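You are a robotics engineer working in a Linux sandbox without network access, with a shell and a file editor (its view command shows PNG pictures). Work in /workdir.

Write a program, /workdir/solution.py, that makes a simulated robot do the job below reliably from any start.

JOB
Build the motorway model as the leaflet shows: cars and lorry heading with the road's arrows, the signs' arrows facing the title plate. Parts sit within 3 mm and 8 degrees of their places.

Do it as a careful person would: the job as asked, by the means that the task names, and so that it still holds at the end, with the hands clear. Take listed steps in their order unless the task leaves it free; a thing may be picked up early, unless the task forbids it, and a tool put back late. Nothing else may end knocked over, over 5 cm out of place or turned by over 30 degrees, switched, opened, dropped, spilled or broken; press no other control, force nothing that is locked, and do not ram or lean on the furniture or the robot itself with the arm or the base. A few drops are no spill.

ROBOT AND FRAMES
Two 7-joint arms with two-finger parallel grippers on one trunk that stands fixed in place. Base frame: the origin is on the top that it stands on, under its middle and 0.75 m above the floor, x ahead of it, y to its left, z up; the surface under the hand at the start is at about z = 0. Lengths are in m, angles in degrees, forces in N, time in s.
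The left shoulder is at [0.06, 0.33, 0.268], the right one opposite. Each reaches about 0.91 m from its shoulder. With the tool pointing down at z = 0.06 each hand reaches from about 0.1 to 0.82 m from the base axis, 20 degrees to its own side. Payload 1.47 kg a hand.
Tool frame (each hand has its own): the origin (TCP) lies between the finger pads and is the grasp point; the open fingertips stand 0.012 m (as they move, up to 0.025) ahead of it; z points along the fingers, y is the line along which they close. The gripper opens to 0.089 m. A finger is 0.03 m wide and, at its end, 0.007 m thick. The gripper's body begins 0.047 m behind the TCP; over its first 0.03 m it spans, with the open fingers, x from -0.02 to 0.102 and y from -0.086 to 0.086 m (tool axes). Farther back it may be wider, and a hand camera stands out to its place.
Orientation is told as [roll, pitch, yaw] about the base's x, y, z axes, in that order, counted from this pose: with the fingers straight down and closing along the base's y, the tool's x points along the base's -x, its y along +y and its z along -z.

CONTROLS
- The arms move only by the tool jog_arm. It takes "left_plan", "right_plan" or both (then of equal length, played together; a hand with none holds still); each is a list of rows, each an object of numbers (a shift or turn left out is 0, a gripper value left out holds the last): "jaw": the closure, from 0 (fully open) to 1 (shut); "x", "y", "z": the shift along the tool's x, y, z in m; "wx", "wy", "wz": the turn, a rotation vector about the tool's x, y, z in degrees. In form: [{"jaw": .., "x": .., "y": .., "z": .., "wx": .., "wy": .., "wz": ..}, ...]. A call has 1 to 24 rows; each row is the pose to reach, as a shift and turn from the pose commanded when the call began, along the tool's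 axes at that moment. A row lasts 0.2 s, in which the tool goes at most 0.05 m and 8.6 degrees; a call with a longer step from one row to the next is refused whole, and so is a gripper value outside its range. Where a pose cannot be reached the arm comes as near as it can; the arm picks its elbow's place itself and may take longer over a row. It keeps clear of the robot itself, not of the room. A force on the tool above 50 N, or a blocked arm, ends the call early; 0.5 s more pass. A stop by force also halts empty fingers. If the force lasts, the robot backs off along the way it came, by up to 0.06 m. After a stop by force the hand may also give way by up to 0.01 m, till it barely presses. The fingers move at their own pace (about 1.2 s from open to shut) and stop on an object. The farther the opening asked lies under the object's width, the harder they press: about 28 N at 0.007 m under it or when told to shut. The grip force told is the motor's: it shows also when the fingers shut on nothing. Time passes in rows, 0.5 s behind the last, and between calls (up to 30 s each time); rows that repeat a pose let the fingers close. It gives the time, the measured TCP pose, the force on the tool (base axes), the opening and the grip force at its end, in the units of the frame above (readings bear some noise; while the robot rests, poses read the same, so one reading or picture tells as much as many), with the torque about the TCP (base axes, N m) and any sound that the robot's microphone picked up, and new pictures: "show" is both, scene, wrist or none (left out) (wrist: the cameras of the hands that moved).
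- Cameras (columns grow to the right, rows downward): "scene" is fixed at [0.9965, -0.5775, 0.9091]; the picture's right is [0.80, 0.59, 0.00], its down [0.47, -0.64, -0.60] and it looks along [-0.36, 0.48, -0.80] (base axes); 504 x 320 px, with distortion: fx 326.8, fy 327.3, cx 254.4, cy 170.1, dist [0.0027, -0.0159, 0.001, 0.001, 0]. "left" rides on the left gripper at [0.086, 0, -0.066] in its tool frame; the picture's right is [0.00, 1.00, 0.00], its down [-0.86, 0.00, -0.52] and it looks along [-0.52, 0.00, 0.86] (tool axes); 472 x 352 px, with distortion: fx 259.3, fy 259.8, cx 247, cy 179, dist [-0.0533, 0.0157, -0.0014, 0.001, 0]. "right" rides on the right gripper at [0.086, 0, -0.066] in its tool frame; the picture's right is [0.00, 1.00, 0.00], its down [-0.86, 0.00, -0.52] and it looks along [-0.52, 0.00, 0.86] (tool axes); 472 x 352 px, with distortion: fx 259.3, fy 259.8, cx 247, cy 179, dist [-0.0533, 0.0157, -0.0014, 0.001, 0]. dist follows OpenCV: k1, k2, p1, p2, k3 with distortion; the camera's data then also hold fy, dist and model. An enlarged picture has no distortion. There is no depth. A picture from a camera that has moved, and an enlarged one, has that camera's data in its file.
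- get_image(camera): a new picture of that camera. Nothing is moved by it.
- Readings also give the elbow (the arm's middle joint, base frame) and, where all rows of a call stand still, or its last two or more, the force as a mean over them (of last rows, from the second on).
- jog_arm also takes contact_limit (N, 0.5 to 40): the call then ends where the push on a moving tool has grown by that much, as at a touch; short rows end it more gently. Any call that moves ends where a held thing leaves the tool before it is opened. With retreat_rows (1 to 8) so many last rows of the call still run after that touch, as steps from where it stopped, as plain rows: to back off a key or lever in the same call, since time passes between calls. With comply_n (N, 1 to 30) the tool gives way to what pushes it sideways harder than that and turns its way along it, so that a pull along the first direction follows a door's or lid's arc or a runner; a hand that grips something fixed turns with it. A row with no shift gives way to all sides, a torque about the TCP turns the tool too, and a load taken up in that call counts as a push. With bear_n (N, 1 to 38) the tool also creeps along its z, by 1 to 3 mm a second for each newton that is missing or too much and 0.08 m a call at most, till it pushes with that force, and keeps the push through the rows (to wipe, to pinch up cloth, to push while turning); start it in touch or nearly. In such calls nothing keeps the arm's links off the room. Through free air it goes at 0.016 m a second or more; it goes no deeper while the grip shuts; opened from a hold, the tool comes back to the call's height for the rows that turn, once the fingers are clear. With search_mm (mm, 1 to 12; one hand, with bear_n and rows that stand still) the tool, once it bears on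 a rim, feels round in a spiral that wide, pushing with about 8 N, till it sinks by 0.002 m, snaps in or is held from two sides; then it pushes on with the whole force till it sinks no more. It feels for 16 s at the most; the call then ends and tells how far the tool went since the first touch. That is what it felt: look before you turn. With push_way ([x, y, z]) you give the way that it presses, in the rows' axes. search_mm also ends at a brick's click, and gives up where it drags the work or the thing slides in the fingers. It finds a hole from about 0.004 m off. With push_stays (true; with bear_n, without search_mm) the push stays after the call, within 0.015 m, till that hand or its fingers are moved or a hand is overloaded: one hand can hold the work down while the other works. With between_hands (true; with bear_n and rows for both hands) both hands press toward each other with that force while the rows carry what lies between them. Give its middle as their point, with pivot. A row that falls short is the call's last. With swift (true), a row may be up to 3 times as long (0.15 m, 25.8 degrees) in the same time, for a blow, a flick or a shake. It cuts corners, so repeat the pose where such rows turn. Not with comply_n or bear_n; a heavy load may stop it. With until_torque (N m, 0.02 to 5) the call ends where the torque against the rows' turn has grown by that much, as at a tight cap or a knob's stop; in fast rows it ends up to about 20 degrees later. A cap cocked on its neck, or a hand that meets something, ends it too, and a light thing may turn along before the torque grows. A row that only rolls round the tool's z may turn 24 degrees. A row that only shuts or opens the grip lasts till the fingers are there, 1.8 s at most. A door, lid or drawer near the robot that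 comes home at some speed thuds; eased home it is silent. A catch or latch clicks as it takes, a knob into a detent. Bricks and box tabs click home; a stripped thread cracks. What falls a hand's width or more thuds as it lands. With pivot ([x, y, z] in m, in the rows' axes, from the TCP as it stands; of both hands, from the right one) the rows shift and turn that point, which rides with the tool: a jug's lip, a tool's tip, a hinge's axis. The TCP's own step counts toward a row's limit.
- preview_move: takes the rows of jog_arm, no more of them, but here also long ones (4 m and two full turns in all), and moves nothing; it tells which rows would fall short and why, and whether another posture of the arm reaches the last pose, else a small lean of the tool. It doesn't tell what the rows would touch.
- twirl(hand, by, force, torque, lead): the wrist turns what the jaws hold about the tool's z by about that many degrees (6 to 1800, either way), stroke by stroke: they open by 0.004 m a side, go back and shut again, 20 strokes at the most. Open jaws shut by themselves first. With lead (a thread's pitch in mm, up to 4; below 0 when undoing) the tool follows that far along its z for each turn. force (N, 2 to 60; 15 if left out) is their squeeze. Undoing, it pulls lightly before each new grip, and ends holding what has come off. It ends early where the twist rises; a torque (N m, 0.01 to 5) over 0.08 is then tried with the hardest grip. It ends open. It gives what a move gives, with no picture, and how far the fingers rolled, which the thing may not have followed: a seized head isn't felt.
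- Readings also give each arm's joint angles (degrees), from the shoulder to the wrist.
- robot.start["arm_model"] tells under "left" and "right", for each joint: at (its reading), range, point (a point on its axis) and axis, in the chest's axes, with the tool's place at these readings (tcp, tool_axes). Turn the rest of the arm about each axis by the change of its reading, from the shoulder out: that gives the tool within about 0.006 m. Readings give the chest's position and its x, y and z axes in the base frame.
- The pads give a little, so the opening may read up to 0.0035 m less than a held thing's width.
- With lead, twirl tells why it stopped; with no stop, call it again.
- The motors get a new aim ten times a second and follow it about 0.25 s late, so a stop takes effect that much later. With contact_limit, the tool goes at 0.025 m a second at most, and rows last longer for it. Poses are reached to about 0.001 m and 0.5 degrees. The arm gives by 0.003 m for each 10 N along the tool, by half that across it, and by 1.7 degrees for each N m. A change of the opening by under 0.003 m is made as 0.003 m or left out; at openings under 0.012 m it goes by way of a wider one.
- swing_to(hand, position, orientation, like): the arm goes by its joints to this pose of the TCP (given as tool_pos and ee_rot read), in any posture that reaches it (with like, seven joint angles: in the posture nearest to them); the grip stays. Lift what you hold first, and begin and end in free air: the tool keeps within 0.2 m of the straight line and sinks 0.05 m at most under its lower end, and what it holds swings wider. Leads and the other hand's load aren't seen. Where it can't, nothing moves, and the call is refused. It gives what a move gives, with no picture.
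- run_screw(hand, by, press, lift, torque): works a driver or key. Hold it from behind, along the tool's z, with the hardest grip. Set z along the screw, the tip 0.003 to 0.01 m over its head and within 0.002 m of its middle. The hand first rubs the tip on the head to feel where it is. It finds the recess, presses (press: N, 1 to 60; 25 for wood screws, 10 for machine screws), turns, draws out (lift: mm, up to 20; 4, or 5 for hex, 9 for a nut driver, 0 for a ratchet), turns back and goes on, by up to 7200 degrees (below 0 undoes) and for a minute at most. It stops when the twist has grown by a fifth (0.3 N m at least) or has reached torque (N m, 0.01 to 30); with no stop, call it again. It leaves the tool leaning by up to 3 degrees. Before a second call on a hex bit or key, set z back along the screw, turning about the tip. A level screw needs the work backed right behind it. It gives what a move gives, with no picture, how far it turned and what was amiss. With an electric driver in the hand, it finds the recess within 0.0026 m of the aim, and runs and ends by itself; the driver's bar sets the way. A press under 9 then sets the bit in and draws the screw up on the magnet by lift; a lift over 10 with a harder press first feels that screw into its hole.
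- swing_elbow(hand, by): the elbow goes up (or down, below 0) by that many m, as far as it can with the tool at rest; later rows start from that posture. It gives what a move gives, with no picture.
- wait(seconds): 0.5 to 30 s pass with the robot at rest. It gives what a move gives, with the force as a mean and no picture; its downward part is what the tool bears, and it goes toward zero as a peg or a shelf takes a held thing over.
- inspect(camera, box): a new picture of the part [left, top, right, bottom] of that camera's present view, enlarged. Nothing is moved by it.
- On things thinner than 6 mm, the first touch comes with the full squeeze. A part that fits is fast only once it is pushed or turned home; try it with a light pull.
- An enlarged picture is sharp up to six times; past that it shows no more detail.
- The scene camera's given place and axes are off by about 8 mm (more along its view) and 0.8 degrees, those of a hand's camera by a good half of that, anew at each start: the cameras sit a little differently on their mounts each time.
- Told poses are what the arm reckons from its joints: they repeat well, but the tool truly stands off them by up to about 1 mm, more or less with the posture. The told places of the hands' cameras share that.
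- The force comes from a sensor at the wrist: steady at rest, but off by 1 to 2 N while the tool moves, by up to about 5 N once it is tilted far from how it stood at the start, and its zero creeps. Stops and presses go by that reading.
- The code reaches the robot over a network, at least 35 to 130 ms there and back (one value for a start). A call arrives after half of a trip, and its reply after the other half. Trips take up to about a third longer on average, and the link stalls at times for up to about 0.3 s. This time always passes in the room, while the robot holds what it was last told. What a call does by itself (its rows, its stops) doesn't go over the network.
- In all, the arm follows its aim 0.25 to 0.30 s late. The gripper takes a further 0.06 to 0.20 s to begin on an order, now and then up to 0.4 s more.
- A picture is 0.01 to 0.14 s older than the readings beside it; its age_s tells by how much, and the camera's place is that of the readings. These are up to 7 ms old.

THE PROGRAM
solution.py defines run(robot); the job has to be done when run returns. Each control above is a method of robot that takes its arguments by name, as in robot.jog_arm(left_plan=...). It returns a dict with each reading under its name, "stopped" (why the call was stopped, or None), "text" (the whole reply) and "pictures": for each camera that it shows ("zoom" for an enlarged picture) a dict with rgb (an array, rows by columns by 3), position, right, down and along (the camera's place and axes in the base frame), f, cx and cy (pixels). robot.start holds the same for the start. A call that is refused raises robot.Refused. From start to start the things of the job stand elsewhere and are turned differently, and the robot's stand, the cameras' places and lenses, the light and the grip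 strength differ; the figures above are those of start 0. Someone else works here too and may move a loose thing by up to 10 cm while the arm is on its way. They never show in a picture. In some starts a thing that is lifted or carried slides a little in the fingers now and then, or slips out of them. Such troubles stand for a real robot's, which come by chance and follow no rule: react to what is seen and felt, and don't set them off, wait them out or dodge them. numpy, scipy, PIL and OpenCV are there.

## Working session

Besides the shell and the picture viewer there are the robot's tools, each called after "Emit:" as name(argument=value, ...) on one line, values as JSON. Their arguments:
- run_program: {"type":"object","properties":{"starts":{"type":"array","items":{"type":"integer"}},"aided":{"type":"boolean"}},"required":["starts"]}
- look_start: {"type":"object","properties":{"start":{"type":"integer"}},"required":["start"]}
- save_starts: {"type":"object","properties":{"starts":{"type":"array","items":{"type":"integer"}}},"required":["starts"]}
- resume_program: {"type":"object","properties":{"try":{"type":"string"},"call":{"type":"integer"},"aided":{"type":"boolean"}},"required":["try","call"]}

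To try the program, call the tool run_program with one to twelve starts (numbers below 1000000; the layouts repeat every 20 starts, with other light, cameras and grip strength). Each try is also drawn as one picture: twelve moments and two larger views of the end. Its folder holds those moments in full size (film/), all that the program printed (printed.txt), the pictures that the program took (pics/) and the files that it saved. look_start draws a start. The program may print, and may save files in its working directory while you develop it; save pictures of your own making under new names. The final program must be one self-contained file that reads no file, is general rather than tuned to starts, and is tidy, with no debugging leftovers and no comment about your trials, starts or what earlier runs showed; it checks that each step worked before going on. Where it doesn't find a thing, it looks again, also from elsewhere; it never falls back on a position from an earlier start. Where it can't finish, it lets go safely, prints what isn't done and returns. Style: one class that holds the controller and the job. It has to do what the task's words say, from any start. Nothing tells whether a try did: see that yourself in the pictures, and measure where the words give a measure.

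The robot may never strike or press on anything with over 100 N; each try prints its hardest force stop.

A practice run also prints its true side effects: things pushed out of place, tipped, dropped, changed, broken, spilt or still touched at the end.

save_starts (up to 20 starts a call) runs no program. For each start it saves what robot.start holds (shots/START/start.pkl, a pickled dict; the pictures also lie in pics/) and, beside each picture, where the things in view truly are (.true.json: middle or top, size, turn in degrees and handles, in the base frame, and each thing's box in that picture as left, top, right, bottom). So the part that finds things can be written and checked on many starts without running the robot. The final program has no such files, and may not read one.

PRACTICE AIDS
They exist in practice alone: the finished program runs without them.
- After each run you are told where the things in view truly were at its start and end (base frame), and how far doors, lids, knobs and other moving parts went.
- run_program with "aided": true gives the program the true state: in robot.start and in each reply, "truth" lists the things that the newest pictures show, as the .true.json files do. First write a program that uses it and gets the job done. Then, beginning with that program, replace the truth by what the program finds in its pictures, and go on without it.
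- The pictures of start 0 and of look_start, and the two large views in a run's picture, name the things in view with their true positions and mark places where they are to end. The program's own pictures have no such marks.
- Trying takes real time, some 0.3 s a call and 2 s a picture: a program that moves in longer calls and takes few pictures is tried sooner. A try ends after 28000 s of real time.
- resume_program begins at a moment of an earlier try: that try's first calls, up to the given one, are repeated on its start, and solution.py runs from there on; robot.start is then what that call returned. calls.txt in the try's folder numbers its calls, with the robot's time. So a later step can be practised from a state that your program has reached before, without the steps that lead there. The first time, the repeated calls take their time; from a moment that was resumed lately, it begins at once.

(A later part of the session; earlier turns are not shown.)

```bash
cd /workdir; ls -la . src; cat src/a_geom.py
```

```text
.:
total 196
drwxr-xr-x  8 agent agent  4096 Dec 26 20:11 .
drwxr-xr-x 22 root  root   4096 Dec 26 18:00 ..
-rw-r--r--  1 agent agent  3940 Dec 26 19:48 basefit0.pkl
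-rw-r--r--  1 agent agent  5223 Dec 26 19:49 basefit1.pkl
-rw-r--r--  1 agent agent 11449 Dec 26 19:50 basefit2.pkl
-rw-r--r--  1 agent agent   631 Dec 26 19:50 cal.pkl
-rw-r--r--  1 agent agent 43155 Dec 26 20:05 colstat.pkl
-rw-r--r--  1 agent agent  2291 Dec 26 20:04 colstat.py
-rw-r--r--  1 agent agent  3168 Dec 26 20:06 dev.py
-rw-r--r--  1 agent agent   704 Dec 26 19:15 ex1.py
-rw-r--r--  1 agent agent  3955 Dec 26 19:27 ex2.py
-rw-r--r--  1 agent agent  5092 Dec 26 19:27 exlib.py
-rw-r--r--  1 agent agent  1460 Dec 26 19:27 fake.py
-rw-r--r--  1 agent agent  1538 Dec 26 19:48 fitbase.py
-rw-r--r--  1 agent agent  2933 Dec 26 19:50 fitbase2.py
-rw-r--r--  1 agent agent  5240 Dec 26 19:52 fitparts.py
-rw-r--r--  1 agent agent  2047 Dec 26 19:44 geo.py
-rw-r--r--  1 agent agent   605 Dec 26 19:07 mont.py
-rw-r--r--  1 agent agent  4990 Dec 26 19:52 parts.pkl
drwxr-xr-x  2 agent agent  4096 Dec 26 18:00 pics
drwxr-xr-x  7 agent agent  4096 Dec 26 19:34 runs
drwxr-xr-x 22 agent agent  4096 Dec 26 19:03 shots
-rw-r--r--  1 agent agent  9047 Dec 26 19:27 solution.py
drwxr-xr-x  2 agent agent  4096 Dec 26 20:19 src
drwxr-xr-x  3 agent agent  4096 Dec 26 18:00 start0
-rw-r--r--  1 agent agent   671 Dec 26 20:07 t2.py
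-rw-r--r--  1 agent agent  1340 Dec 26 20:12 t_big.py
-rw-r--r--  1 agent agent  2354 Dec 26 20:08 t_search.py
-rw-r--r--  1 agent agent   917 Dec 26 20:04 truth.py
drwxr-xr-x  2 agent agent  4096 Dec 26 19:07 v

src:
total 56
drwxr-xr-x 2 agent agent  4096 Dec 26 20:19 .
drwxr-xr-x 8 agent agent  4096 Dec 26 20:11 ..
-rw-r--r-- 1 agent agent 10548 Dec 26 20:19 a_geom.py
-rw-r--r-- 1 agent agent  7590 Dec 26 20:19 b_shapes.py
-rw-r--r-- 1 agent agent  8104 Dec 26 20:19 c_vision.py
-rw-r--r-- 1 agent agent  9778 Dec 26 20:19 d_search.py
-rw-r--r-- 1 agent agent  7704 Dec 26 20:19 e_arms.py
"""Builds the motorway model of the leaflet with two arms.

Every part has a model of convex solids. Parts are found by matching these models to the
pictures of the hand cameras; grips and paths are chosen by testing a model of the gripper
against them. Lengths are in metres, except in the tables of shapes, which are in millimetres.
"""
from functools import lru_cache
from itertools import product
from types import SimpleNamespace as Record

import cv2
import numpy as np
from scipy.spatial import ConvexHull, cKDTree
from scipy.spatial.transform import Rotation

MM = 1e-3
HANDS = ("left", "right")
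RIDGE = 2  # marks a thin line, which is matched by its middle
HIDDEN = 3  # marks a patch of colour whose border is not matched
UP = np.array([0.0, 0.0, 1.0])


# ---------------------------------------------------------------- poses (4 x 4 matrices)

def unit(v):
    return v / np.maximum(np.linalg.norm(v, axis=-1, keepdims=True), 1e-12)


def frame(place=(0, 0, 0), axes=np.eye(3)):
    place, axes = np.asarray(place, float), np.asarray(axes, float)
    pose = np.zeros(np.broadcast_shapes(place.shape[:-1], axes.shape[:-2]) + (4, 4))
    pose[..., :3, :3], pose[..., :3, 3], pose[..., 3, 3] = axes, place, 1
    return pose


def shift(x=0.0, y=0.0, z=0.0):
    return frame((x, y, z))


def turn(axis, degrees):
    """Poses turned about x, y or z by one angle or many."""
    vector = np.multiply.outer(np.radians(degrees), np.eye(3)["xyz".index(axis)])
    return frame(axes=Rotation.from_rotvec(vector).as_matrix())


def inverse(pose):
    axes = np.swapaxes(pose[..., :3, :3], -1, -2)
    return frame(-(axes @ pose[..., :3, 3:])[..., 0], axes)


def carry(pose, points):
    return points @ np.swapaxes(pose[..., :3, :3], -1, -2) + pose[..., None, :3, 3]


def nudged(pose, step):
    """The pose shifted and turned along its own axes by (x, y, z, rotation vector)."""
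    return pose @ frame(step[..., :3], Rotation.from_rotvec(step[..., 3:]).as_matrix())


def offset(start, end):
    """The step that nudges one pose into another."""
    between = inverse(start) @ end
    turned = Rotation.from_matrix(between[..., :3, :3]).as_rotvec()
    return np.concatenate([between[..., :3, 3], turned], -1)


def adjoint(pose):
    """Maps a step along the axes of a pose to the same step along its parent's axes."""
    axes = pose[:3, :3]
    return np.block([[axes, np.cross(pose[:3, 3], axes.T).T], [np.zeros((3, 3)), axes]])


def trust(millimetres, degrees, pose=np.eye(4)):
    """Weights of a guessed pose with these spreads along and about its parent's axes."""
    spread = np.r_[np.ones(3) * millimetres * MM, np.radians(np.ones(3) * degrees)]
    return adjoint(pose).T @ np.diag(spread ** -2) @ adjoint(pose)


def apart(start, end):
    """The distance and the angle (degrees) between poses."""
    step = offset(start, end)
    return np.linalg.norm(step[..., :3], axis=-1), np.degrees(np.linalg.norm(step[..., 3:], axis=-1))


def heading(pose):
    return np.degrees(np.arctan2(pose[..., 1, 0], pose[..., 0, 0]))


def grid(centre, reach, step):
    """Level points a step apart that reach so far along x and y from the centre."""
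    x, y = (np.arange(-(r // step), r // step + 1) * step for r in np.ones(2) * reach)
    return np.stack(np.meshgrid(x, y, 0), -1).reshape(-1, 3) + centre


# ---------------------------------------------------------------- shapes (millimetres)

def solid(colour, corners, rounding=0.0):
    """The hull of the corners, swollen by the rounding."""
    return Record(colour=colour, corners=np.array(corners, float) * MM, rounding=rounding * MM)


def block(colour, x, y, z, rounding=0.0):
    """A box; each extent is a range or a width about zero."""
    spans = [(-s / 2, s / 2) if np.isscalar(s) else s for s in (x, y, z)]
    return solid(colour, list(product(*[(a + rounding, b - rounding) for a, b in spans])), rounding)


def lathe(colour, profile, sides=16, at=(0, 0)):
    angles = np.arange(sides) * 2 * np.pi / sides
    return solid(colour, [(at[0] + r * np.cos(a), at[1] + r * np.sin(a), z)
                          for r, z in profile for a in angles])


def rod(colour, start, end, radius):
    across = np.linalg.svd(np.subtract(end, start)[None])[2][1:] * 0.01
    return solid(colour, [np.add(p, s * a) for p in (start, end) for a in across for s in (1, -1)],
                 radius)


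def peg(colour, x, y, z, width, length, height, chamfer=1.4, taper=2.5):
    levels = [(0, 0), (0, height - taper), (chamfer, height)]
    return solid(colour, [(x + i * (width / 2 - c), y + j * (length / 2 - c), z + h)
                          for c, h in levels for i in (1, -1) for j in (1, -1)])


def patch(colour, normal, level, corners, brighter=0):
    """A flat mark on the face with that normal ("+x", "-z", ...); it may be known to be
    brighter (1) or darker (-1) than what lies round it."""
    axis = "xyz".index(normal[1])
    return Record(colour=colour, brighter=brighter, normal=np.eye(3)[axis] * int(normal[0] + "1"),
                  corners=np.insert(np.array(corners, float), axis, level, 1) * MM)


def oblong(u, v, width, height):
    return [(u + i * width / 2, v + j * height / 2) for i, j in ((-1, -1), (1, -1), (1, 1), (-1, 1))]


def disc(u, v, radius):
    return [(u + radius * np.cos(a), v + radius * np.sin(a)) for a in np.arange(10) * np.pi / 5]


def inside(planes, points, margin=0.0):
    return (points @ planes[:, :3].T + planes[:, 3]).max(-1) < margin


def hull_edges(body, hull):
    """The edges of a solid with the normals of the two faces that meet there."""
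    for face, others in enumerate(hull.neighbors):
        for corner, other in enumerate(others):
            one, two = hull.equations[[face, other], :3]
            if face < other and one @ two < 0.9999:
                start, end = body.corners[np.delete(hull.simplices[face], corner)]
                sharp = one @ two < 0.85 and body.rounding < 1.1 * MM
                yield start, end, one, two, unit(one + two), body.rounding, sharp, 0


def patch_edges(mark):
    following = np.roll(mark.corners, -1, 0)
    sense = 1 if np.cross(mark.corners, following).sum(0) @ mark.normal >= 0 else -1
    for start, end in zip(mark.corners, following[:1] if len(following) == 2 else following):
        out = sense * unit(np.cross(end - start, mark.normal))
        yield start, end, mark.normal, mark.normal, out, 0.0, True, mark.brighter


def skin(body, hull, spacing):
    """Evenly spread points on a solid, with their normals."""
    corners = body.corners[hull.simplices]
    sides = corners[:, 1:] - corners[:, :1]
    area = np.linalg.norm(np.cross(sides[:, 0], sides[:, 1]), axis=1) / 2
    weight = area + body.rounding * np.linalg.norm(sides, axis=2).max(1) / 2
    index = np.arange(max(int(weight.sum() / spacing ** 2), 4)) + 0.5
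    face = np.searchsorted(np.cumsum(weight) / weight.sum(), index / len(index))
    mix = index[:, None] * [0.754878, 0.569840] % 1
    mix = np.where(mix.sum(1, keepdims=True) > 1, 1 - mix, mix)
    normals = hull.equations[face, :3]
    return corners[face, 0] + (mix[..., None] * sides[face]).sum(1) + body.rounding * normals, normals


def build(solids, marks=(), spacing=1.5, grain=2.5):
    """Samples the edges of a shape at that spacing and its faces at that grain."""
    hulls = [ConvexHull(body.corners) for body in solids]
    planes = [np.unique(hull.equations.round(7), axis=0) - [0, 0, 0, body.rounding]
              for body, hull in zip(solids, hulls)]
    edges = [(k, *edge) for k, pair in enumerate(zip(solids, hulls)) for edge in hull_edges(*pair)]
    edges += [(-1, *edge) for mark in marks if mark.brighter != HIDDEN for edge in patch_edges(mark)]
    owner, start, end, one, two, out, rounding, sharp, brighter = map(np.array, zip(*edges))
    counts = np.round(np.linalg.norm(end - start, axis=1) / (spacing * MM) + 0.1).astype(int)
    edge = np.repeat(np.arange(len(edges)), counts)
    part_way = np.concatenate([(np.arange(n) + 0.5) / max(n, 1) for n in counts])[:, None]
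    points, normals, colours = [], [], []
    for k, (body, hull) in enumerate(zip(solids, hulls)):
        spots, facing = skin(body, hull, grain * MM)
        bare = np.ones(len(spots), bool)
        for other in planes[:k] + planes[k + 1:]:
            bare &= ~inside(other, spots + 0.2 * MM * facing)
        paint = np.full(len(spots), body.colour, dtype="U8")
        for mark in (m for m in marks if len(m.corners) > 2):
            flat = np.abs(mark.normal) < 0.5
            border = (mark.corners[:, flat] / MM).astype(np.float32)
            near = (facing @ mark.normal > 0.9) & (np.abs((spots - mark.corners[0]) @ mark.normal) < MM)
            for i in np.flatnonzero(near):
                if cv2.pointPolygonTest(border, tuple(spots[i, flat] / MM), False) > 0:
                    paint[i] = mark.colour
        points.append(spots[bare]), normals.append(facing[bare]), colours.append(paint[bare])
    corners = np.concatenate([body.corners + body.rounding * way for body in solids
                              for way in np.r_[np.eye(3), -np.eye(3)]])
    samples = start[edge] + part_way * (end - start)[edge]
    cloud = np.concatenate([samples + (rounding[:, None] * out)[edge], *points])
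    return Record(
        planes=planes, corners=corners[ConvexHull(corners).vertices],
        box=np.array([[corners.min(0), corners.max(0)]]), size=np.ptp(corners, axis=0),
        middle=(corners.min(0) + corners.max(0)) / 2,
        cloud=cloud[np.unique(np.floor(cloud / (4 * MM)), axis=0, return_index=True)[1]],
        skin=np.concatenate(points), normals=np.concatenate(normals), paint=np.concatenate(colours),
        points=samples, along=unit(end - start)[edge], one=one[edge], two=two[edge], out=out[edge],
        rounding=rounding[edge], sharp=sharp[edge], brighter=brighter[edge], owner=owner[edge])


def middle_of(shape, pose):
    return carry(pose, shape.middle[None])[..., 0, :]


def resting(shape, turned):
    """The turned shape on the plane z = 0, its middle over the origin."""
    x, y, _ = middle_of(shape, turned)
    return shift(-x, -y, -carry(turned, shape.corners)[:, 2].min()) @ turned


def box_gap(points, boxes):
    """The distance of points from the nearest of some boxes, each given by two corners."""
    points, nearest = np.moveaxis(points, -1, 0).astype(np.float32, order="C"), np.inf
    for low, high in boxes.astype(np.float32):
        nearest = np.minimum(nearest, sum((p - p.clip(a, b)) ** 2 for p, a, b in zip(points, low, high)))
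    return np.sqrt(nearest)
```

```bash
cd /workdir; cat src/b_shapes.py
```

```text
# ---------------------------------------------------------------- the kit

# The leaflet's steps: each part's name, its place on the base (mm) and its turn there.
STEPS = [
    [("hedge", 0, y, 0, 0) for y in (96, 0, -96)],
    [("white car", -68, 35, 0, 180), ("yellow car", -68, -50, 0, 180), ("red car", 34, -45, 0, 0)],
    [("lorry", 68, 30, 0, 0)],
    [("container", 68, 16, 12, 0)],
    [("tree", x, y, 0, 0) for x, y in ((-110, -8), (-110, -98), (110, -70))],
    [("post", x, 100, 0, 0) for x in (110, -110)],
    [("beam", 0, 100, 64, 0)],
    [("blue sign", -66, 100, 82, 0), ("green sign", 0, 100, 82, 0), ("orange sign", 66, 100, 82, 0)],
    [("lamp", 0, y, 0, 0) for y in (48, -48)],
]
SIDES = ((1, "+x"), (-1, "-x"))


def car(colour):
    cabin = [(s * 7.7, y, z) for s in (1, -1)
             for y, z in ((9.65, 10.8), (-20.3, 10.8), (3.2, 16), (-18.25, 16))]
    return build([block(colour, 18, 44, (0, 10.8), 1.4), solid("dark", cabin),
                  block(colour, 16.3, (-18.25, 3.2), (16, 17), 0.3)],
                 [patch("dark", side, s * 9.1, disc(y, 3.75, 3.75), -1)
                  for s, side in SIDES for y in (13.5, -13.5)])


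def lorry():
    windows = [patch("dark", side, s * 12.3, oblong(38.6, 26.9, 9.5, 8), -1) for s, side in SIDES]
    return build([block("dark", 24, 92, (0, 12)), block("red", 24.2, (23, 46), (12, 36), 2.5),
                  peg("dark", 0, -14, 12, 6, 16, 8)],
                 windows + [patch("dark", "+y", 46.2, oblong(0, 27.3, 21, 9), -1)])


def tree():
    crown = [(17.2 * np.cos(a), 39.8 + 17 * np.sin(a)) for a in np.radians(np.arange(-75, 76, 30))]
    return build([lathe("brown", [(9.6, 0), (9.6, 8.8), (3.6, 14)]),
                  rod("brown", (0, 0, 12), (0, 0, 28), 3), lathe("green", crown, 12)])


def post():
    return build([block("grey", 22, 22, (0, 13), 1), block("grey", 12, 12, (11, 64), 1),
                  peg("grey", 0, 0, 64, 6, 6, 11, 1.2, 2)])


def beam():
    nodes = np.linspace(-119, 119, 17)
    braces = [patch("grey", side, s * 7.8, [(nodes[k], 2 + 15 * (k % 2)),
                                            (nodes[k + 1], 17 - 15 * (k % 2))], RIDGE)
              for s, side in ((1, "+y"), (-1, "-y")) for k in range(16)]
    holes = [patch("dark", side, z, oblong(x, 0, 6.7, 6.7), -1)
             for side, z in (("+z", 18), ("-z", 0)) for x in (110, -110)]
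    return build([block("grey", 238, 16.4, (0, 18))]
                 + [peg("grey", x, 0, 18, 14, 6, 8) for x in (-66, 0, 66)], braces + holes, 2, 3)


def sign(colour):
    return build([block("grey", 28, 15, (0, 12), 0.4), block(colour, 50, 3, (12, 42.3), 0.4)])


def lamp():
    arms = [rod("grey", (0, 0, 76), (x, 0, 88), 1.25) for x in (20, -20)]
    heads = [block("grey", x, 4.1, (87.5, 90), 0.8) for x in ((19.4, 29), (-29, -19.4))]
    return build([block("grey", 15, 15, (0, 14.7), 0.4), rod("grey", (0, 0, 13), (0, 0, 77), 1.8)]
                 + arms + heads, grain=2)


def model_base():
    """The origin is the middle of its top; the title plate is on the side towards -y."""
    arrow = [(-2, -13.1), (2, -13.1), (2, 1.8), (6.8, 1.8), (0, 15.6), (-6.8, 1.8), (-2, 1.8)]
    marks = [patch("road", "+z", 0, oblong(x, 0, 77, 260), HIDDEN) for x in (49.5, -49.5)]
    for s in (1, -1):
        marks += [patch("white", "+z", 0, [(s * x, -128), (s * x, 128)], RIDGE) for x in (14, 86)]
        marks += [patch("white", "+z", 0, [(s * 50, y - 7), (s * 50, y + 7)], RIDGE)
                  for y in range(121, -120, -34)]
        marks += [patch("white", "+z", 0, [(s * x + u, y + s * v) for u, v in arrow], 1)
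                  for x, y in ((32, 100), (32, -100), (68, 105), (68, -105))]
    return build([block("grass", 260, 260, (-16, 0))], marks, 2, 8)


def base_pegs():
    return build([lathe("grey", [(3, 0), (3, 5), (1.6, 8)], 12, (x, y)) if name == "tree" else
                  peg("grey", x, y, 0, *((7, 7) if name in ("post", "lamp") else (6, 16)), 8)
                  for step in STEPS for name, x, y, z, _ in step if z == 0])


def leaflet():
    """The origin is the middle of the board's lower edge; y runs up its face."""
    lines = [[(x, 7), (x, 272)] for x in (-203, -102, 0, 102, 203)]
    lines += [[(-203, y), (203, y)] for y in (7, 95, 184, 272)]
    return build([block("white", 420, (0, 302), (-4, 0))],
                 [patch("dark", "+z", 0, line, -RIDGE) for line in lines]
                 + [patch("road", "+z", 0, oblong(152.5, 45, 69, 70), -1)], 6, 15)


def kind(shape, folds, lying, holds, alike=(), mark=None, tips=None, peg_height=8):
    """A kind of part.

    folds: how many ways round it fits its place (12 for a round one).
    lying: the turns by which it may lie, besides standing.
    holds: for each pair of faces to grip, the axis across them, their distance, their extents
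        along the other two axes, and a cost.
    alike: turns that leave its outline much the same.
    mark: a face, its level and a line across what tells the turns apart: a socket or an arrow.
    tips: the axis about which it falls upright by itself when it is let go leaning."""
    about = frame(shape.middle)
    leans = [turn(tips, angle) for angle in (25, -25)] if tips else []
    return Record(
        shape=shape, folds=folds, turns=turn("z", np.arange(folds) * 360 / folds), holds=holds,
        rests=[resting(shape, turn(*way)) for way in [("z", 0), *lying]],
        leans=[resting(shape, lean) for lean in leans],
        alike=[about @ turn(*way) @ inverse(about) for way in [("z", 0), *alike]],
        mark=mark and patch("dark", *mark), peg_height=peg_height * MM, grips=None)


def kit():
    sides = [("y", 90), ("y", -90), ("y", 180)]
    socket = ("-z", 0, [(0, -21), (0, 21)])
    kinds = {
        "hedge": kind(build([block("green", 16, 56, (0, 16), 2)]), 2, sides[::2],
                      [("x", 16, (-20, 20), (2, 14), 0), ("y", 56, (-6, 6), (2, 14), 1)],
                      sides, socket, "y"),
        "lorry": kind(lorry(), 1, sides[:2] + [("x", 160)],
                      [("x", 24, (-20, 30), (0, 12), 0), ("x", 24, (25, 44), (12, 34), 0),
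                       ("z", 36, (-10, 10), (25, 44), 1)], tips="y"),
        "container": kind(build([block("blue", 23.1, 61, (0, 25.9))]), 2, sides[::2] + [("x", 90)],
                          [("x", 23, (-20, 20), (0, 26), 0), ("y", 61, (-11, 11), (0, 26), 0.5)],
                          sides, socket, "y"),
        "tree": kind(tree(), 12, [("y", 78)], [("x", 34, (-4, 4), (36, 44), 0)]),
        "post": kind(post(), 4, [("y", 96)],
                     [("x", 12, (-5, 5), (16, 62), 0), ("z", 75, (-2, 2), (-2, 2), 2)]),
        "beam": kind(beam(), 2, [("x", 90)],
                     [("y", 16, (-45, 45), (0, 18), 0), ("z", 18, (12, 54), (-7, 7), 2)],
                     tips="x", peg_height=11),
        "lamp": kind(lamp(), 2, [("x", 93)],
                     [("y", 3.6, (-1, 1), (48, 86), 0), ("x", 3.6, (-1, 1), (20, 70), 1),
                      ("x", 15, (-7, 7), (0, 14), 1)]),
    }
    for colour in ("white", "yellow", "red"):
        kinds[colour + " car"] = kind(
            car(colour), 1, sides, [("x", 18, (-18, 18), (1.4, 9.4), 0), ("y", 44, (-7, 7), (1.4, 9.4), 1)],
            [("z", 180), ("y", 180), ("x", 180)], tips="y")
    for name, colour in (("blue", "blue"), ("green", "teal"), ("orange", "orange")):
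        kinds[name + " sign"] = kind(
            sign(colour), 1, [("x", 101)],
            [("y", 3, (-20, 20), (15, 42), 0), ("x", 50, (-1, 1), (13, 42), 1.5)],
            [("z", 180)], ("-y", -1.5, [(-20, 28), (20, 28)]))
    return kinds
```

```bash
cd /workdir; cat src/c_vision.py src/d_search.py
```

```text
# ---------------------------------------------------------------- pictures

DARK = 25.0  # added to the brightness that contrasts are measured against


def project(view, points):
    """Pixels and depths of points given in the camera's axes."""
    depth = np.maximum(points[..., 2], 1e-3)
    return points[..., :2] / depth[..., None] * view.f + view.centre, depth


def in_picture(view, pixels, border=2):
    rows, columns = view.image.shape[:2]
    return ((pixels[..., 0] > border) & (pixels[..., 0] < columns - 1 - border)
            & (pixels[..., 1] > border) & (pixels[..., 1] < rows - 1 - border))


def hidden(planes, points, eye, margin):
    """Whether a solid, swollen by the margin, stands between the points and the eye."""
    near = points @ planes[:, :3].T + planes[:, 3] - margin
    far = planes[:, :3] @ eye + planes[:, 3] - margin
    crossing = near / np.where(np.abs(near - far) < 1e-12, 1e-12, near - far)
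    enters = np.where(near > 0, np.where(far > 0, 2, crossing), 0).max(1)
    return enters < np.where((near <= 0) & (far > 0), crossing, 1).min(1)


def unblocked(points, eye, blockers):
    """Which points no blocker, a shape with its pose in the points' axes, hides."""
    clear = np.ones(len(points), bool)
    for shape, pose in blockers:
        back = inverse(pose)
        spots, source = carry(back, points), carry(back, eye[None])[0]
        miss = np.linalg.norm(np.cross(shape.middle - source, unit(spots - source)), axis=1)
        near = np.flatnonzero(miss < np.linalg.norm(shape.size) / 2 + 2 * MM)
        for planes in shape.planes if len(near) else ():
            clear[near[hidden(planes, spots[near], source, 0.8 * MM)]] = False
    return clear


def facing_edges(shape, eye, index=slice(None)):
    """For one eye or many: which edge samples show, where they lie and which way is across them."""
    sight = unit(eye[..., None, :] - shape.points[index])
    one, two = (shape.one[index] * sight).sum(-1), (shape.two[index] * sight).sum(-1)
    rim = (one > 0) != (two > 0)
    across = unit(np.cross(shape.along[index], sight))
    across *= np.where((across * shape.out[index]).sum(-1) < 0, -1, 1)[..., None]
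    bulge = np.where(rim[..., None], across, shape.out[index])
    shown = rim | shape.sharp[index] & (np.minimum(one, two) > 0.15)
    return shown, shape.points[index] + shape.rounding[index, None] * bulge, across


def visible(shape, pose, view, points, shown, owner=-1):
    """Which of the shown points lie in the view, hidden by no solid but their owner."""
    seen = inverse(view.pose) @ pose
    eye = inverse(seen)[:3, 3]
    pixels, depth = project(view, carry(seen, points))
    keep = shown & in_picture(view, pixels, 3) & (depth > 0.02)
    for k, planes in enumerate(shape.planes):
        rest = keep & (owner != k)
        keep[rest] = ~hidden(planes, points[rest], eye, -0.25 * MM)
    blockers = [(other, inverse(pose) @ place) for other, place in view.blockers]
    keep[keep] = unblocked(points[keep], eye, blockers)
    return keep, pixels[keep], depth[keep]


def outline(shape, pose, view):
    """The edge samples that the view shows, with pixels, normals and how a step moves them."""
    seen = inverse(view.pose) @ pose
    shown, points, across = facing_edges(shape, inverse(seen)[:3, 3])
    keep, pixels, depth = visible(shape, pose, view, points, shown, shape.owner)
    across, points = across[keep], points[keep]
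    tilt = (across @ seen[:3, :3].T)[:, :2]
    gain = view.f / depth / np.linalg.norm(tilt, axis=1)
    return Record(index=np.flatnonzero(keep), pixels=pixels, normals=unit(tilt), gain=gain,
                  slope=np.c_[across, np.cross(points, across)] * gain[:, None])


def contrast(view, line, brighter, reach):
    """How sharply the picture changes across each edge sample, pixel by pixel along its normal."""
    steps = np.arange(-reach - 3, reach + 4)
    along = line.normals[:, ::-1] * [-1, 1]
    profile = 0
    for aside in (-1.5, 0, 1.5):
        spots = (line.pixels + aside * along)[:, None] + steps[:, None] * line.normals[:, None]
        profile = profile + cv2.remap(view.image, spots.astype(np.float32), None, cv2.INTER_LINEAR,
                                      borderMode=cv2.BORDER_REPLICATE)
    light = profile[..., 0]
    change = (profile[:, 2:-4] - profile[:, 4:-2]) / 2
    ridge = (light[:, 2:-4] + light[:, 3:-3] + light[:, 4:-2]) / 6 - (light[:, :-6] + light[:, 6:]) / 4
    kind = brighter[:, None]
    strength = np.where(kind == 0, np.linalg.norm(change, axis=2),
                        np.sign(kind) * np.where(np.abs(kind) == RIDGE, ridge, change[..., 0]))
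    return np.maximum(strength, 0) / (light.mean(1, keepdims=True) + 3 * DARK)


def match(view, line, brighter, spread):
    """Each sample's distance to the likeliest edge within about the spread (pixels), and that
    edge's worth from 0 to 1."""
    reach = int(2.5 * spread) + 2
    strength = contrast(view, line, brighter, reach)
    before, here, after = strength[:, :-2], strength[:, 1:-1], strength[:, 2:]
    peak = (here >= before) & (here > after)
    place = np.arange(1 - reach, reach) + np.clip(
        0.5 * (after - before) / np.maximum(2 * here - before - after, 1e-6), -0.5, 0.5)
    worth = peak * here ** 2 / (here ** 2 + view.faint ** 2)
    rank = worth * (here + 1e-6) ** 0.3 * np.exp(-0.5 * (place / spread) ** 2)
    best = np.arange(len(rank)), rank.argmax(1)
    return place[best], worth[best]


def fit(shape, pose, views, guess, weights, spreads=(3, 2, 1, 0.5, 0.3)):
    """Moves a pose till the shape's edges lie on those in the views.

    The guess holds the pose with its weights; the spreads (mm) tell how far off the edges are
    sought in each round."""
    result = Record(pose=pose, weights=np.zeros((6, 6)), support=0.0, count=0)
    for spread in spreads:
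        slopes, gaps, worths, scales = [], [], [], []
        for view in views:
            line = outline(shape, result.pose, view)
            if len(line.index):
                scale = max(spread * MM * np.median(line.gain), 0.9)
                gap, worth = match(view, line, shape.brighter[line.index], scale)
                slopes.append(line.slope), gaps.append(gap), worths.append(worth)
                scales.append(np.full(len(gap), scale))
        if not slopes:
            break
        slope, gap, worth, scale = map(np.concatenate, (slopes, gaps, worths, scales))
        pull, step = offset(result.pose, guess), np.zeros(6)
        for narrowing in (1.0, 0.8, 0.6, 0.6):
            weight = worth / (1 + ((gap - slope @ step) / (narrowing * scale)) ** 2) ** 2 / scale ** 2
            result.weights = slope.T @ (slope * weight[:, None]) / 2
            step = np.linalg.solve(result.weights + weights, slope.T @ (weight * gap) / 2 + weights @ pull)
        result.pose, result.count = nudged(result.pose, step), len(gap)
        result.support = np.mean(worth * np.exp(-0.5 * ((gap - slope @ step) / scale) ** 2))
    return result


def camera_pose(picture):
    axes = np.array([picture["right"], picture["down"], picture["along"]]).T
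    return frame(picture["position"], Rotation.from_matrix(axes).as_matrix())


def develop(picture):
    """A view without distortion, as brightness and two colour differences."""
    rgb, f, centre = picture["rgb"], picture["f"], np.array([picture["cx"], picture["cy"]])
    if "dist" in picture:
        lens = np.array([[f, 0, centre[0]], [0, picture["fy"], centre[1]], [0, 0, 1]])
        ideal = np.array([[f, 0, centre[0]], [0, f, centre[1]], [0, 0, 1]])
        rgb = cv2.undistort(rgb, lens, np.array(picture["dist"], float), None, ideal)
    smooth = cv2.GaussianBlur(rgb.astype(np.float32), (0, 0), 0.7)
    image = smooth @ np.float32([[0.3, 1, 0.5], [0.5, -1, 0.5], [0.2, 0, -1]])
    change = np.linalg.norm(image[:, 2:] - image[:, :-2], axis=2) / 2
    grain = np.median(change / (image[:, 1:-1, 0] + DARK))
    return Record(rgb=smooth, image=image, f=f, centre=centre, faint=max(2 * grain, 0.008), maps={},
                  told=camera_pose(picture), pose=camera_pose(picture), blockers=[], clear=None)


# ---------------------------------------------------------------- searching

# Each paint looks like some mix of two colours, give or take a spread in hue.
PAINTS = {
    "grey": ((105, 119, 127), (125, 126, 122), 0.08), "white": ((125, 141, 149), (150, 151, 146), 0.08),
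    "dark": ((33, 38, 45), (42, 42, 42), 0.12), "road": ((50, 58, 66), (70, 73, 74), 0.08),
    "grass": ((42, 75, 36), (68, 85, 62), 0.1), "green": ((40, 85, 36), (58, 80, 52), 0.11),
    "red": ((150, 32, 30), (95, 55, 55), 0.14), "yellow": ((170, 140, 25), (135, 120, 60), 0.12),
    "blue": ((22, 55, 140), (60, 100, 140), 0.14), "teal": ((8, 85, 58), (45, 90, 78), 0.13),
    "orange": ((165, 88, 15), (150, 105, 50), 0.13), "brown": ((52, 44, 38), (46, 44, 42), 0.09),
    "mat": ((76, 71, 60), (160, 122, 80), 0.06),
}
BINS = 8  # directions of edges


def hue(rgb):
    logs = np.log(np.asarray(rgb, np.float32) + 8)
    return logs[..., ::2] - logs[..., 1:2]


def swell(image, radius):
    size = 2 * int(radius) + 1
    return cv2.dilate(image, cv2.getStructuringElement(cv2.MORPH_ELLIPSE, (size, size)))


def paint_map(view, paint):
    """How well each pixel agrees with a paint, from 0 to 1."""
    if paint not in view.maps:
        first, second, spread = PAINTS[paint]
        away, way = hue(view.rgb) - hue(first), hue(second) - hue(first)
        away -= np.clip(away @ way / (way @ way), 0, 1)[..., None] * way
        misfit = (away ** 2).sum(-1) / spread ** 2
        lighter = np.log((view.rgb.sum(-1) + 24) / (sum(first) + 24))
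        misfit += (np.maximum(lighter - 0.7, 0) / 0.5) ** 2 * (paint in ("dark", "brown"))
        misfit += (np.maximum(-lighter - 0.8, 0) / 0.3) ** 2
        view.maps[paint] = np.exp(-misfit / 2).astype(np.float32)
    return view.maps[paint]


def edge_maps(view, radius):
    """For each direction, how clear an edge runs that way within the radius of each pixel."""
    if radius not in view.maps:
        dx, dy = (cv2.Sobel(view.image, -1, *order, ksize=1) / 2 for order in ((1, 0), (0, 1)))
        double = (dx * dx - dy * dy).sum(-1) + 2j * (dx * dy).sum(-1)
        strength = np.sqrt(np.abs(double)) / (view.image[..., 0] + DARK)
        angle = np.angle(double) / 2
        grid = np.stack(np.meshgrid(*map(np.arange, strength.shape[::-1])), -1).astype(np.float32)
        normal = np.stack([np.cos(angle), np.sin(angle)], -1).astype(np.float32)
        worth = strength ** 2 / (strength ** 2 + (2 * view.faint) ** 2)
        for side in (1, -1):
            worth *= strength >= cv2.remap(strength, grid + side * normal, None, cv2.INTER_LINEAR)
        maps = np.array([swell((worth * np.maximum(np.cos(2 * (angle - k * np.pi / BINS)), 0) ** 2)
                               .astype(np.float32), radius) for k in range(BINS)])
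        maps = np.array([cv2.GaussianBlur(m, (0, 0), 0.4 * radius) for m in maps])
        view.maps[radius] = maps - 0.5 * cv2.GaussianBlur(maps.mean(0), (0, 0), 3.0 * radius)
    return view.maps[radius]


def direction_bins(normals):
    return np.round(np.arctan2(normals[..., 1], normals[..., 0]) * BINS / np.pi).astype(int) % BINS


def sample(image, pixels):
    rows, columns = image.shape[-2:]
    return image[..., np.clip(pixels[..., 1] + 0.5, 0, rows - 1).astype(int),
                 np.clip(pixels[..., 0] + 0.5, 0, columns - 1).astype(int)]


def sees(view, points, border=6):
    """Which points near the table the view shows past what blocks it."""
    if view.clear is None:
        rows, columns = view.image.shape[:2]
        pixels = np.stack(np.meshgrid(np.arange(0, columns, 4), np.arange(0, rows, 4)), -1)
        rays = np.insert((pixels - view.centre) / view.f, 2, 1, -1) @ view.pose[:3, :3].T
        eye = view.pose[:3, 3]
        ground = eye + rays * (eye[2] - 0.025) / np.maximum(-rays[..., 2:], 0.1)
        view.clear = unblocked(ground.reshape(-1, 3), eye, view.blockers).reshape(pixels.shape[:2])
    pixels, depth = project(view, carry(inverse(view.pose), points))
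    return in_picture(view, pixels, border) & sample(view.clear, pixels / 4), pixels, depth


def appraise(shape, pose, views):
    """How well the edges and colours in the views bear out a pose, and how much of it they show."""
    edges, colours, share = [], [], 0.0
    for view in views:
        line = outline(shape, pose, view)
        sight = unit((inverse(pose) @ view.pose)[:3, 3] - shape.skin)
        front = (shape.normals * sight).sum(1) > 0.25
        keep, pixels, _ = visible(shape, pose, view, shape.skin, front)
        if len(line.index) and keep.any():
            radius = int(np.clip(0.7 * MM * np.median(line.gain), 1, 3))
            found = sample(edge_maps(view, radius), line.pixels)
            edges.append(found[direction_bins(line.normals), np.arange(len(line.index))])
            colours += [sample(paint_map(view, paint), pixels[shape.paint[keep] == paint])
                        for paint in np.unique(shape.paint[keep])]
            share += keep.sum() / front.sum()
    if not edges:
        return Record(edges=0.0, colours=0.0, share=0.0, score=0.0)
    edges, colours = np.concatenate(edges).mean(), np.concatenate(colours).mean()
    return Record(edges=edges, colours=colours, share=share, score=max(edges, 0) * np.sqrt(colours))


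def match_tile(shape, poses, spots, view, step):
    """Scores the poses, moved to each of some spots that lie close together, in one view."""
    seen = inverse(view.pose) @ frame(spots.mean(0)) @ poses
    eyes = inverse(seen)[:, :3, 3]
    known, pixels, depth = sees(view, np.r_[spots, spots.mean(0)[None]] + middle_of(shape, poses[0]))
    radius = max(int(round(0.7 * step * view.f / depth[-1])), 1)
    rows, columns = view.image.shape[:2]

    def mean(maps, layers, points, shown):
        pose, index = np.nonzero(shown)
        at = np.round(project(view, carry(seen, points))[0][pose, index]).astype(np.int32)
        moved = np.round(pixels[:-1] - pixels[-1]).astype(np.int32)
        u, v = at[:, 0] + moved[:, :1], at[:, 1] + moved[:, 1:]
        values = maps.ravel()[(layers[pose, index] * rows + v.clip(0, rows - 1)) * columns
                              + u.clip(0, columns - 1)]
        return values @ (pose[:, None] == np.arange(len(seen))) / np.maximum(shown.sum(1), 1)

    shown, points, across = facing_edges(shape, eyes, slice(None, None, len(shape.points) // 200 + 1))
    edges = mean(edge_maps(view, radius), direction_bins(across @ seen[:, :3, :3].swapaxes(1, 2)),
                 points, shown)
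    some = slice(None, None, len(shape.skin) // 80 + 1)
    paints, layers = np.unique(shape.paint[some], return_inverse=True)
    shown = (shape.normals[some] * unit(eyes[:, None] - shape.skin[some])).sum(-1) > 0.25
    colours = mean(np.array([paint_map(view, paint) for paint in paints]),
                   np.broadcast_to(layers, shown.shape), shape.skin[some], shown)
    return known[:-1, None] * np.maximum(edges, 0) * np.sqrt(colours), known[:-1]


def sift(shape, rest, spots, views, step):
    """The spots where the views show the shape's main colour, and edges near by."""
    paints, counts = np.unique(shape.paint, return_counts=True)
    votes, looks = np.zeros(len(spots)), np.zeros(len(spots))
    for view in views:
        known, pixels, depth = sees(view, spots + middle_of(shape, rest))
        if known.any():
            scale = view.f / np.median(depth[known])
            painted = swell(paint_map(view, paints[counts.argmax()]), 1.3 * step * scale + 1)
            width = 2 * int((0.5 * np.median(shape.size) + step) * scale) + 1
            lively = cv2.dilate(edge_maps(view, 1).max(0), np.ones((width, width)))
            votes += known * sample((painted > 0.4) & (lively > 0.45), pixels)
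            looks += known
    return spots[votes > 0.6 * looks]


def propose(shape, rest, sweep, spots, views, step):
    """Likely poses with their scores: the shape at rest on one of the spots, which are a step
    apart, and turned by up to the sweep (degrees)."""
    radius = np.linalg.norm(carry(rest, shape.corners)[:, :2], axis=1).max()
    count = int(np.ceil(np.radians(sweep) * radius / (1.5 * step))) + 1
    poses = turn("z", np.arange(count) * sweep / count) @ rest
    tiles = np.unique(np.floor(spots[:, :2] / (9 * step)), axis=0, return_inverse=True)[1].ravel()
    found = []
    for tile in (spots[tiles == k] for k in np.unique(tiles)):
        results = [match_tile(shape, poses, tile, view, step) for view in views
                   if sees(view, tile + middle_of(shape, rest))[0].any()]
        if results:
            scores = sum(r[0] for r in results) / (sum(r[1] for r in results)[:, None] + 0.3)
            spot, pose = np.unravel_index(scores.argmax(), scores.shape)
            found.append((scores.max(), frame(tile[spot]) @ poses[pose]))
    return found


def mark_contrast(kind, pose, views):
    """How unevenly bright the line of a kind's mark is; None where no view shows it well."""
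    start, end = kind.mark.corners
    across = np.cross(unit(end - start), kind.mark.normal) * MM
    line = np.linspace(start, end, 15)
    points = np.concatenate([line + k * across for k in (-1.5, 0, 1.5)])
    best, contrast = 0.6, None
    for view in views:
        sight = (inverse(pose) @ view.pose)[:3, 3] - line[7]
        facing = unit(sight) @ kind.mark.normal
        detail = facing * view.f * MM / np.linalg.norm(sight)
        keep, pixels, _ = visible(kind.shape, pose, view, points, np.ones(len(points), bool))
        if facing > 0.4 and detail > best and keep.all():
            light = sample(view.image[..., 0], pixels).reshape(3, -1).mean(0)
            uneven = light - np.linspace(light[:2].mean(), light[-2:].mean(), len(light))
            best, contrast = detail, np.ptp(uneven) / (light.mean() + DARK)
    return contrast
```

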